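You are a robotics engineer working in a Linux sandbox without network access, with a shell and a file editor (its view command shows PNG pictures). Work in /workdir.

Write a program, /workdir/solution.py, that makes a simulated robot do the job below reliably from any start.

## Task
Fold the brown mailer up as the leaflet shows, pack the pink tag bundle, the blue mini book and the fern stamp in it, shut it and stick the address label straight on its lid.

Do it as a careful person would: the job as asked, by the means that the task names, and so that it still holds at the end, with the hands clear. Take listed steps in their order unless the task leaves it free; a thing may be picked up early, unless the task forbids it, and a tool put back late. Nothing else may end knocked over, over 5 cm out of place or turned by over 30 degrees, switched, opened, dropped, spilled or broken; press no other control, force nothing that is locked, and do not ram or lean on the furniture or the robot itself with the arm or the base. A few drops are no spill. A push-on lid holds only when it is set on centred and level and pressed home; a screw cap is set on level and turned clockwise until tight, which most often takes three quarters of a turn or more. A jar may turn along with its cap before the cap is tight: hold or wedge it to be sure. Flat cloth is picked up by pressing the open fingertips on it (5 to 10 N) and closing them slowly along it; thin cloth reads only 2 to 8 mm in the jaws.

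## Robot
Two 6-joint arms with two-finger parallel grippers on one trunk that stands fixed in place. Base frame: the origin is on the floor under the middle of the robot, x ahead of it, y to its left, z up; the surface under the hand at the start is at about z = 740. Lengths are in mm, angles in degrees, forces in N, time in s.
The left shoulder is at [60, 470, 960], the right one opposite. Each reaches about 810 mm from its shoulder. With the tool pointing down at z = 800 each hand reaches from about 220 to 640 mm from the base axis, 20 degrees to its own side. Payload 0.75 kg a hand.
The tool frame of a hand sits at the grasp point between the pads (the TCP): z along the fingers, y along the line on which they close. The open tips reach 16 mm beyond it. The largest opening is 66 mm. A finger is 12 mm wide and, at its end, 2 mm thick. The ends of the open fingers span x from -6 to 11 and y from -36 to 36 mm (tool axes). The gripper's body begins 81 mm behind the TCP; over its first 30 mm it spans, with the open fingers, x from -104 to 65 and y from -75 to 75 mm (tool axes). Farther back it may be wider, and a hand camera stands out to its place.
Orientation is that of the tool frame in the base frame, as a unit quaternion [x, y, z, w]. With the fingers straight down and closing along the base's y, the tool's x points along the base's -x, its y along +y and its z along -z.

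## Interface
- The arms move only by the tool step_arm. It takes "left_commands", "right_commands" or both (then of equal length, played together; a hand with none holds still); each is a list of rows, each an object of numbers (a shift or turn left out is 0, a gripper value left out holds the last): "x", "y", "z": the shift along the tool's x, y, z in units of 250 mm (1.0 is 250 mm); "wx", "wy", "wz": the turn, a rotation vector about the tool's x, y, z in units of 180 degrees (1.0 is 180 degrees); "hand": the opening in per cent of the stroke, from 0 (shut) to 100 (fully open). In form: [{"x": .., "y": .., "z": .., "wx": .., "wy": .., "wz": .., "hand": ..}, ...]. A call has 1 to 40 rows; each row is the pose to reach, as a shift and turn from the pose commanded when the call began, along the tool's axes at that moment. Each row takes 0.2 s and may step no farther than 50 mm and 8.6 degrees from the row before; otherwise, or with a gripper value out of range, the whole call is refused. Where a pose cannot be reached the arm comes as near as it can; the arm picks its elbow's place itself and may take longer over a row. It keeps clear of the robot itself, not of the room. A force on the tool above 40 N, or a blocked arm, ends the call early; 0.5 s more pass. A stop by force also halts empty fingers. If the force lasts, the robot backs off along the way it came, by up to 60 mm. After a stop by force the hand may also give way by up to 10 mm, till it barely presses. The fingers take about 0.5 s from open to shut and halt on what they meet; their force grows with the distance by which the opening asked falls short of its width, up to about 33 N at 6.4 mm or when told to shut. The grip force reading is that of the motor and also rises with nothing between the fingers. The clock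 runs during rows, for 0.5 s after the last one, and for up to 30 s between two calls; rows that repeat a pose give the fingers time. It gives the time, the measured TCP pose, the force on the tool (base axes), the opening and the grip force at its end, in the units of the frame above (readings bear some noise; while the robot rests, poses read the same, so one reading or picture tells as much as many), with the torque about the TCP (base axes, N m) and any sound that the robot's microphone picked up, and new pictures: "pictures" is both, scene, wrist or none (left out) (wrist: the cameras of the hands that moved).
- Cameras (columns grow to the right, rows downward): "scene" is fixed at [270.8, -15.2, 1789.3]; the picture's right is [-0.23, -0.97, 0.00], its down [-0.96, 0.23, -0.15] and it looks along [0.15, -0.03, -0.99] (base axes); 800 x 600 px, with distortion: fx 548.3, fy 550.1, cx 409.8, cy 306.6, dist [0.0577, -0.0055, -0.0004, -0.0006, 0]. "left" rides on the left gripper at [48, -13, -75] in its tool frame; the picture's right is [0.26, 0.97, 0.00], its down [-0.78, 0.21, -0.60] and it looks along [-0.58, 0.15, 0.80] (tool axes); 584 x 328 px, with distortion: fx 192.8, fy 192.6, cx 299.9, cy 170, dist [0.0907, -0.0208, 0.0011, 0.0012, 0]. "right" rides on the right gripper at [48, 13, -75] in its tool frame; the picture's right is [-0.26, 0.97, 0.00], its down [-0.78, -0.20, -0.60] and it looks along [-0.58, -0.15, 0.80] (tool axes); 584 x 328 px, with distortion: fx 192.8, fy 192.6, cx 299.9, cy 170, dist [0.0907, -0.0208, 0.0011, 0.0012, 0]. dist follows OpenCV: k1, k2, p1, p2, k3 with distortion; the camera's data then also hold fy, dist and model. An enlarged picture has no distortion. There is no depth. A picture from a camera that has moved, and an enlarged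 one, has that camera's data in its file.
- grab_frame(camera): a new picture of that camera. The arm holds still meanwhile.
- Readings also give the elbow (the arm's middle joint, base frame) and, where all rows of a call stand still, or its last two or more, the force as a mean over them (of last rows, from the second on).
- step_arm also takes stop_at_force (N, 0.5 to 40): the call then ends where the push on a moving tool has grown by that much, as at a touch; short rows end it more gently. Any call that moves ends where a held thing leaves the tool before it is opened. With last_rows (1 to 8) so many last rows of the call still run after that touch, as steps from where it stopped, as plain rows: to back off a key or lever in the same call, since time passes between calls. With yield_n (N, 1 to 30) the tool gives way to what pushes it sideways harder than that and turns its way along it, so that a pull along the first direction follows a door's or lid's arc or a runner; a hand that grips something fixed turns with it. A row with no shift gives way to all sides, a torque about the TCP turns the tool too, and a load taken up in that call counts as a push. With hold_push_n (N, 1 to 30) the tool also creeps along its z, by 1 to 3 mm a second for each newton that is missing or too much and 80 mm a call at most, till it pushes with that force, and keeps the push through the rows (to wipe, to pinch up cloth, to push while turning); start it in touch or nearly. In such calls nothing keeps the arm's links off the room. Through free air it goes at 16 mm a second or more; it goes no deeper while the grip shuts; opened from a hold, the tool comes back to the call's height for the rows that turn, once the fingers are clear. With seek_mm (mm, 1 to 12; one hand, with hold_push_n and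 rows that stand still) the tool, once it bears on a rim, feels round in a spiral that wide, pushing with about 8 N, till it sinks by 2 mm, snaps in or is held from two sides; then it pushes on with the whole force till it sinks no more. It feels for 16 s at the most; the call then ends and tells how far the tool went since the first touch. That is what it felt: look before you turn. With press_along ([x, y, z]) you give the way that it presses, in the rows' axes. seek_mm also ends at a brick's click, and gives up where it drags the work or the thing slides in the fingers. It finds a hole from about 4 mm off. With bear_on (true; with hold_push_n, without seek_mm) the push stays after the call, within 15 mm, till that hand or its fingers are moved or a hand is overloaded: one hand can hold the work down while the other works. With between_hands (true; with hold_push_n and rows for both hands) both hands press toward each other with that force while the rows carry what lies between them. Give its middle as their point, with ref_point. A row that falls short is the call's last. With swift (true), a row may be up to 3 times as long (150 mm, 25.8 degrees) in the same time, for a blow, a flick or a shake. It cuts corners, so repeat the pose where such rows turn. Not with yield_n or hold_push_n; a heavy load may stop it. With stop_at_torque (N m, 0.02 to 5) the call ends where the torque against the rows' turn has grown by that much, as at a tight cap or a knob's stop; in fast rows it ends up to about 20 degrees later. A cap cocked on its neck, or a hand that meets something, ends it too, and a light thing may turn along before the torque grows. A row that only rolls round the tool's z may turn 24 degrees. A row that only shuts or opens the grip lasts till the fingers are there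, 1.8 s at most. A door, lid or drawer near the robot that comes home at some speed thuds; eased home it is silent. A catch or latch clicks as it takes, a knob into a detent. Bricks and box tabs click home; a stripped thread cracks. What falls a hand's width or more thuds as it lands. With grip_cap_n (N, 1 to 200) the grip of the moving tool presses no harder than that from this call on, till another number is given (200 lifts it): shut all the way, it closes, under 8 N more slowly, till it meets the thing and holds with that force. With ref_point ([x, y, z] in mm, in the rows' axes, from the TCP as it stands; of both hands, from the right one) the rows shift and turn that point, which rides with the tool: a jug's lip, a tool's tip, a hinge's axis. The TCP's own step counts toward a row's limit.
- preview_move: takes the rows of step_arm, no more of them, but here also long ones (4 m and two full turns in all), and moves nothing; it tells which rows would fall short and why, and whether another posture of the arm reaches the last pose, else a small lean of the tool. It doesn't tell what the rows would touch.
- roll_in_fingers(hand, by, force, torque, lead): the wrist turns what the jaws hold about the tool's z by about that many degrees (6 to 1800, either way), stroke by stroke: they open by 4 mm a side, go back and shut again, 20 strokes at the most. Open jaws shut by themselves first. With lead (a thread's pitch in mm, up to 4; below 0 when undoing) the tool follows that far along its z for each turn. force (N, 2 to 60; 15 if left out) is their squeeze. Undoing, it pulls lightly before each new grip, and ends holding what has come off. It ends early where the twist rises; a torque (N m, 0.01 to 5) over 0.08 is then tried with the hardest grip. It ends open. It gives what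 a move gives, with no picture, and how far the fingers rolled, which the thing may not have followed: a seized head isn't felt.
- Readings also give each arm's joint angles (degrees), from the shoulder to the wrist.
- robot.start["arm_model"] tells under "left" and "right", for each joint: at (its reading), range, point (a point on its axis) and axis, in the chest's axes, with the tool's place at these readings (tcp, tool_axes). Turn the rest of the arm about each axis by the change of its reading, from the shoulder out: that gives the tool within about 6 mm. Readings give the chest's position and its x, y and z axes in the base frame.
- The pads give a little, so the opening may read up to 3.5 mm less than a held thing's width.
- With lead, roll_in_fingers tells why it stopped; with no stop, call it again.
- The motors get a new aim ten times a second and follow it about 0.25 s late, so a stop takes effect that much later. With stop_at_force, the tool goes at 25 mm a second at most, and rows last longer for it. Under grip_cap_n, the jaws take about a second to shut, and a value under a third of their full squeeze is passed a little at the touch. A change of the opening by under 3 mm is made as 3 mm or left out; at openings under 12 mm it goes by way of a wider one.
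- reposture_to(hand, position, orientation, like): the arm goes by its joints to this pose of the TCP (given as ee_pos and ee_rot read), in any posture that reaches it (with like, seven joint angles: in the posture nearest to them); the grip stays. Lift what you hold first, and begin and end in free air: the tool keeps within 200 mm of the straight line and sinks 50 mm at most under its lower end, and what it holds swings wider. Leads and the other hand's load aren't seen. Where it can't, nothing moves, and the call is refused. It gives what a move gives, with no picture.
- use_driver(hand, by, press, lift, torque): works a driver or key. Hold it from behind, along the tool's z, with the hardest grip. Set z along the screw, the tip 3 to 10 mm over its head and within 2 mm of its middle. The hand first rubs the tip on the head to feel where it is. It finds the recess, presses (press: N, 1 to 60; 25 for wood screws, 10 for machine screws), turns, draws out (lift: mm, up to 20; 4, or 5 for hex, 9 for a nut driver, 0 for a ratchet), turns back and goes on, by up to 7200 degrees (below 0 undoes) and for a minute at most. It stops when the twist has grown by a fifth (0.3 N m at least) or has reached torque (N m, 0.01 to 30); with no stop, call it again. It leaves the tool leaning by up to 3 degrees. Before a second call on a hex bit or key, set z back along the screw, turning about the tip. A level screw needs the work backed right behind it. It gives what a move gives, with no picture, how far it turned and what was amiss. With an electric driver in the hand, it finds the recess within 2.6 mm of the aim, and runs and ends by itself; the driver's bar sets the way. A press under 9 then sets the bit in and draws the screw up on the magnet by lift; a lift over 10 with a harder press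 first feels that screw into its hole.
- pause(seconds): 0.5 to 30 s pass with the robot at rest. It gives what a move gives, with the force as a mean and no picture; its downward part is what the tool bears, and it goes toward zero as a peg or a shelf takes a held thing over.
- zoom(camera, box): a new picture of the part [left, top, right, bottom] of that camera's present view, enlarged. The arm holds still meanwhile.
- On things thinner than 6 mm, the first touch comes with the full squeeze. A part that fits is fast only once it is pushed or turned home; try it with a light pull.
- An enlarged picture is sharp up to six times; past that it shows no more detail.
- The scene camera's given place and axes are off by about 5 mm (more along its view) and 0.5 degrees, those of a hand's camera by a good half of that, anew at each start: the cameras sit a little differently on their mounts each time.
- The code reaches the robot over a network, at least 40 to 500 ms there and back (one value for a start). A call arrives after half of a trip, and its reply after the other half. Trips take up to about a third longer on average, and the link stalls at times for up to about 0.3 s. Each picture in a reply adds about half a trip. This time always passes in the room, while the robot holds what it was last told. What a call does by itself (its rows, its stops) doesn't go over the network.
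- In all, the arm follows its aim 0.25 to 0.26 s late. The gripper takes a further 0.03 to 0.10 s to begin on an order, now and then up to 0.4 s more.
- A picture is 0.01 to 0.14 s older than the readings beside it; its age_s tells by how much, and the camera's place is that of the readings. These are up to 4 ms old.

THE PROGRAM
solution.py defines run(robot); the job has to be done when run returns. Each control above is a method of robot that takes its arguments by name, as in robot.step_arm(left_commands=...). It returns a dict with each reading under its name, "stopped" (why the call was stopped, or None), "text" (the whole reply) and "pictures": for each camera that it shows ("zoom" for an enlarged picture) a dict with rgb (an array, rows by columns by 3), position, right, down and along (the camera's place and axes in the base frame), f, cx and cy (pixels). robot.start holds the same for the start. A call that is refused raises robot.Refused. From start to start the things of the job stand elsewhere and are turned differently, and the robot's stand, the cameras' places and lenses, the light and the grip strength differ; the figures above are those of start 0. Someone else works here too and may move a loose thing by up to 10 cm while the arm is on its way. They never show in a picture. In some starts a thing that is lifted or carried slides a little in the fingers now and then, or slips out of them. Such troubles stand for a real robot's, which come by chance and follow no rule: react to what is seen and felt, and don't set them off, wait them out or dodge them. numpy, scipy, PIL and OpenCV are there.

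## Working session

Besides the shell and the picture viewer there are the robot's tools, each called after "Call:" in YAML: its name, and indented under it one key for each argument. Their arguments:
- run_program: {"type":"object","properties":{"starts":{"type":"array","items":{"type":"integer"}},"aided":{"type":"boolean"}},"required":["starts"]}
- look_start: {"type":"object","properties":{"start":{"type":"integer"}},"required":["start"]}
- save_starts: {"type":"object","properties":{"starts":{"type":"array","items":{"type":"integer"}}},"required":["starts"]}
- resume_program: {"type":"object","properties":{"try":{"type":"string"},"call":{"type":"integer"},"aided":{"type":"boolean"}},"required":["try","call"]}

Start 0 reads:
t: 0.0
left_ee_pos: [428.8, 303.6, 983.6]
left_ee_rot: [0.0, 1.0, 0.004, -0.008]
left_contact_force: [-0.2, 0.4, -0.4]
left_wrist_torque: [0.03, -0.01, -0.06]
left_gripper_width: 66.1
left_grasp_force: 0.0
left_joint angles: [24.4, 10.8, 0.0, 90.8, -0.1, 79.4, 24.3]
left_elbow: [164.0, 423.0, 1244.1]
right_ee_pos: [336.1, -106.4, 1041.9]
right_ee_rot: [-0.003, 1.0, -0.009, -0.007]
right_contact_force: [0.4, -0.2, 1.1]
right_wrist_torque: [-0.03, 0.01, -0.02]
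right_gripper_width: 66.1
right_grasp_force: 0.1
right_joint angles: [52.8, 20.7, 0.0, 65.0, 0.0, 95.6, 52.4]
right_elbow: [158.0, -341.1, 1220.1]
chest position: [-0.1, 0.1, 960.0]
chest axes: [[1.0, 0.0004, 0.0], [-0.0004, 1.0, 0.0], [0.0, 0.0, 1.0]]
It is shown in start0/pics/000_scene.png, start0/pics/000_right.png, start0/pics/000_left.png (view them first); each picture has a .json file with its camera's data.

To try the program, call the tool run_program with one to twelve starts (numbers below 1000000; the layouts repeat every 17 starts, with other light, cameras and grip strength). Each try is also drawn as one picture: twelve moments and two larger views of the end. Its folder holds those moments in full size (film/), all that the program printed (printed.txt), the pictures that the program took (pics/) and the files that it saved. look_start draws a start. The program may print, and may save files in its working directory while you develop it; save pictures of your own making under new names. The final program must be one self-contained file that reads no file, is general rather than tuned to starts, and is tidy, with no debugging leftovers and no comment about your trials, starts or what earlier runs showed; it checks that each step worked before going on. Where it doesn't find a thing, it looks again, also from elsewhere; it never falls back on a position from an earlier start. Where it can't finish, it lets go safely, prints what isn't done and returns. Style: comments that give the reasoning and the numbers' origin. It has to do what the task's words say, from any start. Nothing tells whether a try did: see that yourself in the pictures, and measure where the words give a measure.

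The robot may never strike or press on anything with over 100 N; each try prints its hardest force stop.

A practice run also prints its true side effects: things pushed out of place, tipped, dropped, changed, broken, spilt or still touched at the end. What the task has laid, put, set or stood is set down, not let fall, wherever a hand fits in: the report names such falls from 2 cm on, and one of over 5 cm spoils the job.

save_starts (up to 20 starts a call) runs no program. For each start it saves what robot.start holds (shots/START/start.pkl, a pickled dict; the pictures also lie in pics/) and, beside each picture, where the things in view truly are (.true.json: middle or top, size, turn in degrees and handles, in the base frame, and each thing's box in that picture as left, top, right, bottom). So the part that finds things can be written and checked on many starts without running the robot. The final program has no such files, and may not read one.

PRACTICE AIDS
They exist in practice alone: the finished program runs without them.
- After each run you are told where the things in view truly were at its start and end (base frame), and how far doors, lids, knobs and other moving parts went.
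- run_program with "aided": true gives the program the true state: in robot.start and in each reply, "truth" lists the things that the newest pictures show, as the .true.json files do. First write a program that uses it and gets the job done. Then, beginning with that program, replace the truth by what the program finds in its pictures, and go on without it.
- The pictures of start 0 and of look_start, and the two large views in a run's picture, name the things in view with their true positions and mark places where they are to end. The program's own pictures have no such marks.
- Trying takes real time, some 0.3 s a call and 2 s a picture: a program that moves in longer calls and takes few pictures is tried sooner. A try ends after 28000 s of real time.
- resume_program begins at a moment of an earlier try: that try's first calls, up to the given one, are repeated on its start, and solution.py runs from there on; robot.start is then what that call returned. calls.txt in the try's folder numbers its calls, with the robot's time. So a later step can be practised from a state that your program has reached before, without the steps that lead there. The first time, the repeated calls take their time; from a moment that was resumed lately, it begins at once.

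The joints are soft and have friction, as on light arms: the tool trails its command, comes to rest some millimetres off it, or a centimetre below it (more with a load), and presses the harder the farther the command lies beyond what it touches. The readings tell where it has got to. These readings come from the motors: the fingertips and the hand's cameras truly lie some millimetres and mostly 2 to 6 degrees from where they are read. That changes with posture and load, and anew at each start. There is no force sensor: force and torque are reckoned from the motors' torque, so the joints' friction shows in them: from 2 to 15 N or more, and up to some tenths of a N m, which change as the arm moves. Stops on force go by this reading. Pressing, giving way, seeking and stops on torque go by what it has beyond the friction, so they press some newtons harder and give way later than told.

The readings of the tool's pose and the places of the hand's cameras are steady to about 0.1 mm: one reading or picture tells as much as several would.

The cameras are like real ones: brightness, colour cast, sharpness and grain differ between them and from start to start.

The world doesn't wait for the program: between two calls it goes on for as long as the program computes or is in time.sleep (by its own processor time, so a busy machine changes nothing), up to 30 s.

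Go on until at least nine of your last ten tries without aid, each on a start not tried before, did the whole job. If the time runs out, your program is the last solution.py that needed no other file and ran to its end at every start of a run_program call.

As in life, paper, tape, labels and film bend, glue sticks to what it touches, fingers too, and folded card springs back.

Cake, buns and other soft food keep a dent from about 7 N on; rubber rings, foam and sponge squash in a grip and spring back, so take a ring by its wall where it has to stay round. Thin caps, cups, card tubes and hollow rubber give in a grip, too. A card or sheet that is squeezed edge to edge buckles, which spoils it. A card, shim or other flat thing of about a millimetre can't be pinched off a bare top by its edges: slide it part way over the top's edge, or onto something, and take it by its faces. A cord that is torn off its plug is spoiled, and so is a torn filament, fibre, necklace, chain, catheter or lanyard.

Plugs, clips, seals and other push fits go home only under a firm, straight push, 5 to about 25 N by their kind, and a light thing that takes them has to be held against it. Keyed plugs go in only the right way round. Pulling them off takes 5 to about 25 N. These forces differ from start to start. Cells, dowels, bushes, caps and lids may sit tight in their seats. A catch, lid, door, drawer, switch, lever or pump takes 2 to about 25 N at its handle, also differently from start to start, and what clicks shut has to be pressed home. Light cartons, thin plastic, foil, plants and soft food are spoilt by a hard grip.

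```bash
cd /workdir && ls -laR . | head -50 && cat start0/pics/*.json
```

```text
.:
total 16
drwxr-xr-x  4 agent agent 4096 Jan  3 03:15 .
drwxr-xr-x 22 root  root  4096 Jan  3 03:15 ..
drwxr-xr-x  2 agent agent 4096 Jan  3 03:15 pics
drwxr-xr-x  3 agent agent 4096 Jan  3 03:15 start0

./pics:
total 8
drwxr-xr-x 2 agent agent 4096 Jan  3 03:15 .
drwxr-xr-x 4 agent agent 4096 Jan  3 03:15 ..

./start0:
total 12
drwxr-xr-x 3 agent agent 4096 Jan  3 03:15 .
drwxr-xr-x 4 agent agent 4096 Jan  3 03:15 ..
drwxr-xr-x 2 agent agent 4096 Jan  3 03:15 pics

./start0/pics:
total 1100
drwxr-xr-x 2 agent agent   4096 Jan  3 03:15 .
drwxr-xr-x 3 agent agent   4096 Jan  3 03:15 ..
-rw-r--r-- 1 agent agent    273 Jan  1  1970 000_left.json
-rw-r--r-- 1 agent agent 231320 Jan  1  1970 000_left.png
-rw-r--r-- 1 agent agent    275 Jan  1  1970 000_right.json
-rw-r--r-- 1 agent agent 272010 Jan  1  1970 000_right.png
-rw-r--r-- 1 agent agent    276 Jan  1  1970 000_scene.json
-rw-r--r-- 1 agent agent 593972 Jan  1  1970 000_scene.png
{"position": [381.5, 288.9, 1059.2], "right": [-0.2557, 0.9667, 0.011], "down": [0.7843, 0.2008, 0.5871], "along": [0.5653, 0.1588, -0.8094], "f": 192.8, "cx": 299.9, "cy": 170.0, "fy": 192.6, "dist": [0.0907, -0.0208, 0.0011, 0.0012, 0], "model": "radial", "age_s": 0.017}{"position": [288.9, -93.2, 1118.1], "right": [0.2503, 0.968, -0.0214], "down": [0.7844, -0.1898, 0.5904], "along": [0.5674, -0.1646, -0.8068], "f": 192.8, "cx": 299.9, "cy": 170.0, "fy": 192.6, "dist": [0.0907, -0.0208, 0.0011, 0.0012, 0], "model": "radial", "age_s": 0.032}{"position": [270.8, -15.2, 1789.3], "right": [-0.2293, -0.9734, 0.0], "down": [-0.962, 0.2266, -0.1522], "along": [0.1482, -0.0349, -0.9883], "f": 548.3, "cx": 409.8, "cy": 306.6, "fy": 550.1, "dist": [0.0577, -0.0055, -0.0004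, -0.0006, 0], "model": "radial", "age_s": 0.019}
```

View /workdir/start0/pics/000_scene.png

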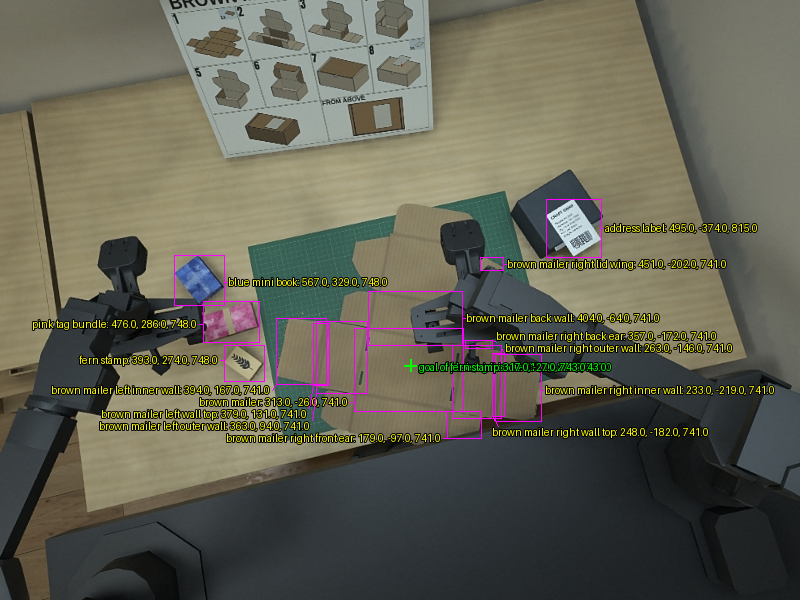

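View /workdir/start0/pics/000_right.png

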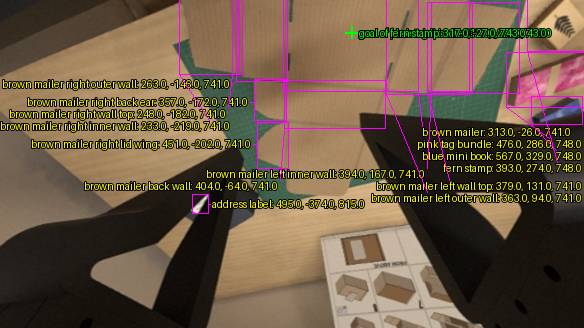

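View /workdir/start0/pics/000_left.png

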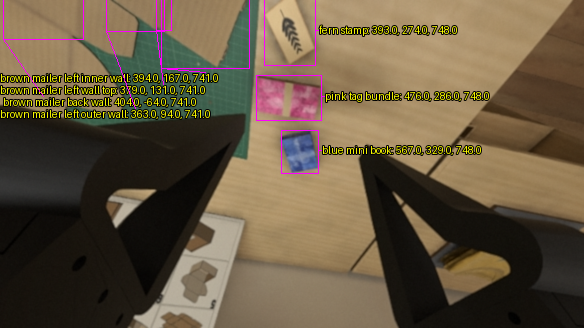

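Call:
save_starts:
  starts: [0,1,2,3,4,5,6,7,8,9,10,11,12,13,14,15,16]

```text
shots/0: start.pkl, pics/000_scene.true.json, pics/000_right.true.json, pics/000_left.true.json
shots/1: start.pkl, pics/000_scene.true.json, pics/000_right.true.json, pics/000_left.true.json
shots/2: start.pkl, pics/000_scene.true.json, pics/000_right.true.json, pics/000_left.true.json
shots/3: start.pkl, pics/000_scene.true.json, pics/000_right.true.json, pics/000_left.true.json
shots/4: start.pkl, pics/000_scene.true.json, pics/000_right.true.json, pics/000_left.true.json
shots/5: start.pkl, pics/000_scene.true.json, pics/000_right.true.json, pics/000_left.true.json
shots/6: start.pkl, pics/000_scene.true.json, pics/000_right.true.json, pics/000_left.true.json
shots/7: start.pkl, pics/000_scene.true.json, pics/000_right.true.json, pics/000_left.true.json
shots/8: start.pkl, pics/000_scene.true.json, pics/000_right.true.json, pics/000_left.true.json
shots/9: start.pkl, pics/000_scene.true.json, pics/000_right.true.json, pics/000_left.true.json
shots/10: start.pkl, pics/000_scene.true.json, pics/000_right.true.json, pics/000_left.true.json
shots/11: start.pkl, pics/000_scene.true.json, pics/000_right.true.json, pics/000_left.true.json
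shots/12: start.pkl, pics/000_scene.true.json, pics/000_right.true.json, pics/000_left.true.json
shots/13: start.pkl, pics/000_scene.true.json, pics/000_right.true.json, pics/000_left.true.json
shots/14: start.pkl, pics/000_scene.true.json, pics/000_right.true.json, pics/000_left.true.json
shots/15: start.pkl, pics/000_scene.true.json, pics/000_right.true.json, pics/000_left.true.json
shots/16: start.pkl, pics/000_scene.true.json, pics/000_right.true.json, pics/000_left.true.json
```

```bash
cd /workdir && nproc && free -g && python3 -c "
import numpy, scipy, cv2, PIL, sys
print(sys.version, numpy.__version__, scipy.__version__, cv2.__version__, PIL.__version__)"; pip list 2>/dev/null
```

```text
2
               total        used        free      shared  buff/cache   available
Mem:               3           0           3           0           0           3
Swap:              0           0           0
3.13.15 (main, Aug  5 2026, 12:25:43) [GCC 15.3.0] 2.3.5 1.16.1 4.12.0 12.3.0
```

```bash
cd /workdir && ls shots/0 shots/0/pics && cat shots/0/pics/000_scene.true.json && python3 -c "
import pickle
d=pickle.load(open('shots/0/start.pkl','rb'))
for k,v in d.items():
    if k=='pictures':
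        for c,p in v.items(): print(c,{kk:(vv if kk!='rgb' else vv.shape) for kk,vv in p.items()})
    else: print(k,':',v)
"
```

```text
shots/0:
pics
start.pkl

shots/0/pics:
000_left.json
000_left.png
000_left.true.json
000_right.json
000_right.png
000_right.true.json
000_scene.json
000_scene.png
000_scene.true.json
{"time_s": 0.0, "things": [{"name": "brown mailer", "centre": [313.0, -26.0, 741.0], "size": [186.0, 123.0, 3.0], "yaw": -113.0, "tilt": 0, "foot_top_z": [740.0, 743.0], "box": [354, 328, 463, 411]}, {"name": "pink tag bundle", "centre": [476.0, 286.0, 748.0], "size": [95.0, 50.0, 16.0], "yaw": -85.0, "tilt": 0, "foot_top_z": [740.0, 756.0], "box": [203, 301, 259, 342]}, {"name": "brown mailer inside", "top": [317.0, -27.0, 743.0], "size": [142.0, 96.0], "yaw": -113.0}, {"name": "blue mini book", "centre": [567.0, 329.0, 748.0], "size": [76.0, 54.0, 16.0], "yaw": -153.0, "tilt": 0, "foot_top_z": [740.0, 756.0], "box": [174, 255, 224, 305]}, {"name": "fern stamp", "centre": [393.0, 274.0, 748.0], "size": [60.0, 40.0, 17.0], "yaw": 42.0, "tilt": 0, "foot_top_z": [740.0, 757.0], "box": [224, 345, 264, 381]}, {"name": "address label", "centre": [495.0, -374.0, 815.0], "size": [60.0, 90.0, 0.0], "yaw": -71.0, "tilt": 0, "foot_top_z": [814.0, 816.0], "box": [546, 199, 601, 257]}, {"name": "brown mailer left inner wall", "centre": [394.0, 167.0, 741.0], "handles": [[405.0, 193.0, 741.0]], "moves": "turns", "axis": [0.92, -0.39, 0.0], "pivot": [380.0, 134.0, 741.0], "now": 0.0, "shut_open": [90.0, 0.0], "box": [276, 318, 326, 384]}, {"name": "brown mailer left wall top", "centre": [379.0, 131.0, 741.0], "moves": "turns", "axis": [0.92, -0.39, 0.0], "pivot": [377.0, 128.0, 741.0], "now": 0.0, "shut_open": [90.0, 0.0], "box": [313, 323, 329, 385]}, {"name": "brown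 mailer right back ear", "centre": [357.0, -172.0, 741.0], "handles": [[345.0, -190.0, 741.0]], "moves": "turns", "axis": [-0.92, 0.39, 0.0], "pivot": [370.0, -147.0, 741.0], "now": 0.0, "shut_open": [90.0, 0.0], "box": [465, 340, 492, 348]}, {"name": "brown mailer right outer wall", "centre": [263.0, -146.0, 741.0], "moves": "turns", "axis": [-0.92, 0.39, 0.0], "pivot": [277.0, -112.0, 741.0], "now": 0.0, "shut_open": [90.0, 0.0], "box": [452, 345, 501, 418]}, {"name": "brown mailer back wall", "centre": [404.0, -64.0, 741.0], "moves": "turns", "axis": [-0.39, -0.92, 0.0], "pivot": [370.0, -49.0, 741.0], "now": -0.0, "shut_open": [90.0, 0.0], "box": [368, 291, 462, 345]}, {"name": "brown mailer right wall top", "centre": [248.0, -182.0, 741.0], "moves": "turns", "axis": [-0.92, 0.39, 0.0], "pivot": [249.0, -179.0, 741.0], "now": 0.0, "shut_open": [90.0, 0.0], "box": [492, 353, 504, 416]}, {"name": "brown mailer left outer wall", "centre": [363.0, 94.0, 741.0], "moves": "turns", "axis": [0.92, -0.39, 0.0], "pivot": [349.0, 60.0, 741.0], "now": 0.0, "shut_open": [90.0, 0.0], "box": [316, 321, 367, 393]}, {"name": "brown mailer right inner wall", "centre": [233.0, -219.0, 741.0], "handles": [[222.0, -245.0, 741.0]], "moves": "turns", "axis": [-0.92, 0.39, 0.0], "pivot": [247.0, -185.0, 741.0], "now": 0.0, "shut_open": [90.0, 0.0], "box": [495, 354, 541, 421]}, {"name": "brown mailer right lid wing", "centre": [451.0, -202.0, 741.0], "handles": [[451.0, -233.0, 741.0]], "moves": "turns", "axis": [-0.92, 0.39, 0.0], "pivot": [460.0, -176.0, 741.0], "now": 0.0, "shut_open": [90.0, 0.0], "box": [480, 257, 503, 270]}, {"name": "brown mailer right front ear", "centre": [179.0, -97.0, 741.0], "handles": [[174.0, -119.0, 741.0]], "moves": "turns", "axis": [-0.92, 0.39, 0.0], "pivot":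 [188.0, -71.0, 741.0], "now": -0.0, "shut_open": [90.0, 0.0], "box": [447, 411, 481, 438]}]}stopped : None
text : t: 0.0
left_ee_pos: [428.8, 303.6, 983.6]
left_ee_rot: [0.0, 1.0, 0.004, -0.008]
left_contact_force: [-0.2, 0.4, -0.4]
left_wrist_torque: [0.03, -0.01, -0.06]
left_gripper_width: 66.1
left_grasp_force: 0.0
left_joint angles: [24.4, 10.8, 0.0, 90.8, -0.1, 79.4, 24.3]
left_elbow: [164.0, 423.0, 1244.1]
right_ee_pos: [336.1, -106.4, 1041.9]
right_ee_rot: [-0.003, 1.0, -0.009, -0.007]
right_contact_force: [0.4, -0.2, 1.1]
right_wrist_torque: [-0.03, 0.01, -0.02]
right_gripper_width: 66.1
right_grasp_force: 0.1
right_joint angles: [52.8, 20.7, 0.0, 65.0, 0.0, 95.6, 52.4]
right_elbow: [158.0, -341.1, 1220.1]
chest position: [-0.1, 0.1, 960.0]
chest axes: [[1.0, 0.0004, 0.0], [-0.0004, 1.0, 0.0], [0.0, 0.0, 1.0]]
t : 0.0
left_ee_pos : [428.8, 303.6, 983.6]
left_ee_rot : [0.0, 1.0, 0.004, -0.008]
left_contact_force : [-0.2, 0.4, -0.4]
left_wrist_torque : [0.03, -0.01, -0.06]
left_gripper_width : 66.1
left_grasp_force : 0.0
left_joint angles : [24.4, 10.8, 0.0, 90.8, -0.1, 79.4, 24.3]
left_elbow : [164.0, 423.0, 1244.1]
right_ee_pos : [336.1, -106.4, 1041.9]
right_ee_rot : [-0.003, 1.0, -0.009, -0.007]
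right_contact_force : [0.4, -0.2, 1.1]
right_wrist_torque : [-0.03, 0.01, -0.02]
right_gripper_width : 66.1
right_grasp_force : 0.1
right_joint angles : [52.8, 20.7, 0.0, 65.0, 0.0, 95.6, 52.4]
right_elbow : [158.0, -341.1, 1220.1]
chest position : [-0.1, 0.1, 960.0]
chest axes : [[1.0, 0.0004, 0.0], [-0.0004, 1.0, 0.0], [0.0, 0.0, 1.0]]
scene {'position': array([ 270.8,  -15.2, 1789.3]), 'right': array([-0.2293, -0.9734,  0.    ]), 'down': array([-0.962 ,  0.2266, -0.1522]), 'along': array([ 0.1482, -0.0349, -0.9883]), 'f': 548.3, 'cx': 409.8, 'cy': 306.6, 'fy': 550.1, 'dist': array([ 0.0577, -0.0055, -0.0004, -0.0006,  0.    ]), 'model': 'radial', 'age_s': 0.019, 'rgb': (600, 800, 3)}
right {'position': array([ 288.9,  -93.2, 1118.1]), 'right': array([ 0.2503,  0.968 , -0.0214]), 'down': array([ 0.7844, -0.1898,  0.5904]), 'along': array([ 0.5674, -0.1646, -0.8068]), 'f': 192.8, 'cx': 299.9, 'cy': 170.0, 'fy': 192.6, 'dist': array([ 0.0907, -0.0208,  0.0011,  0.0012,  0.    ]), 'model': 'radial', 'age_s': 0.032, 'rgb': (328, 584, 3)}
left {'position': array([ 381.5,  288.9, 1059.2]), 'right': array([-0.2557,  0.9667,  0.011 ]), 'down': array([0.7843, 0.2008, 0.5871]), 'along': array([ 0.5653,  0.1588, -0.8094]), 'f': 192.8, 'cx': 299.9, 'cy': 170.0, 'fy': 192.6, 'dist': array([ 0.0907, -0.0208,  0.0011,  0.0012,  0.    ]), 'model': 'radial', 'age_s': 0.017, 'rgb': (328, 584, 3)}
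arm_model : {'left': {'at': [24.35, 10.78, 0.0, 90.84, -0.11, 79.42, 24.33], 'range': [[-175.0, 175.0], [-104.0, 70.0], [0.0, 0.0], [2.0, 178.0], [-175.0, 175.0], [-105.0, 126.0], [-175.0, 175.0]], 'point': [[60.0, 470.0, -48.1], [60.0, 470.0, 0.0], [60.0, 470.0, 0.0], [164.4, 422.7, 283.6], [342.9, 342.0, 243.3], [432.1, 301.6, 223.2], [430.5, 302.5, 118.4]], 'axis': [[0.0, 0.0, -1.0], [0.4124, 0.911, 0.0], [0.0, 0.0, 0.0], [0.4124, 0.911, 0.0], [-0.8924, 0.4039, 0.2014], [0.4127, 0.9109, 0.0019], [0.0157, -0.0091, 0.9998]], 'slides': [False, False, False, False, False, False, False], 'tcp': [429.1, 303.4, 23.5], 'tool_axes': [[-0.9999, -0.0001, 0.0149], [0.0, 1.0, 0.0091], [-0.0149, 0.0091, -0.9998]]}, 'right': {'at': [52.76, 20.69, 0.0, 65.05, 0.04, 95.56, 52.41], 'range': [[-175.0, 175.0], [-104.0, 70.0], [0.0, 0.0], [2.0, 178.0], [-175.0, 175.0], [-105.0, 126.0], [-175.0, 175.0]], 'point': [[60.0, -470.0, -48.0], [60.0, -470.0, 0.0], [60.0, -470.0, 0.0], [157.9, -341.3, 259.6], [278.6, -182.5, 274.5], [338.9, -103.1, 281.9], [337.4, -104.9, 177.2]], 'axis': [[0.0, 0.0, 1.0], [-0.7961, 0.6051, 0.0], [0.0, 0.0, 0.0], [-0.7961, 0.6051, 0.0], [0.6035, 0.7939, 0.0743], [-0.7961, 0.6051, 0.0006], [-0.0142, -0.0177, -0.9997]], 'slides': [False, False, False, False, False, False, False], 'tcp': [336.1, -106.6, 82.2], 'tool_axes': [[-0.9999, -0.0053, 0.0135], [-0.0056, 0.9998, -0.0176], [-0.0134, -0.0176, -0.9998]]}}
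```

```bash
cd /workdir && mkdir -p view && python3 -c "
import pickle, numpy as np, cv2
ims=[]
for s in range(17):
    d=pickle.load(open(f'shots/{s}/start.pkl','rb'))
    im=d['pictures']['scene']['rgb'].copy()
    cv2.putText(im,str(s),(10,40),0,1.2,(255,255,0),2)
    ims.append(im)
ims.append(ims[0]*0)
for k in range(3):
    g=np.vstack([np.hstack(ims[k*6+r*2:k*6+r*2+2]) for r in range(3)])
    cv2.imwrite(f'view/all{k}.png',g[:,:,::-1])
"
```

```text
(no output)
```

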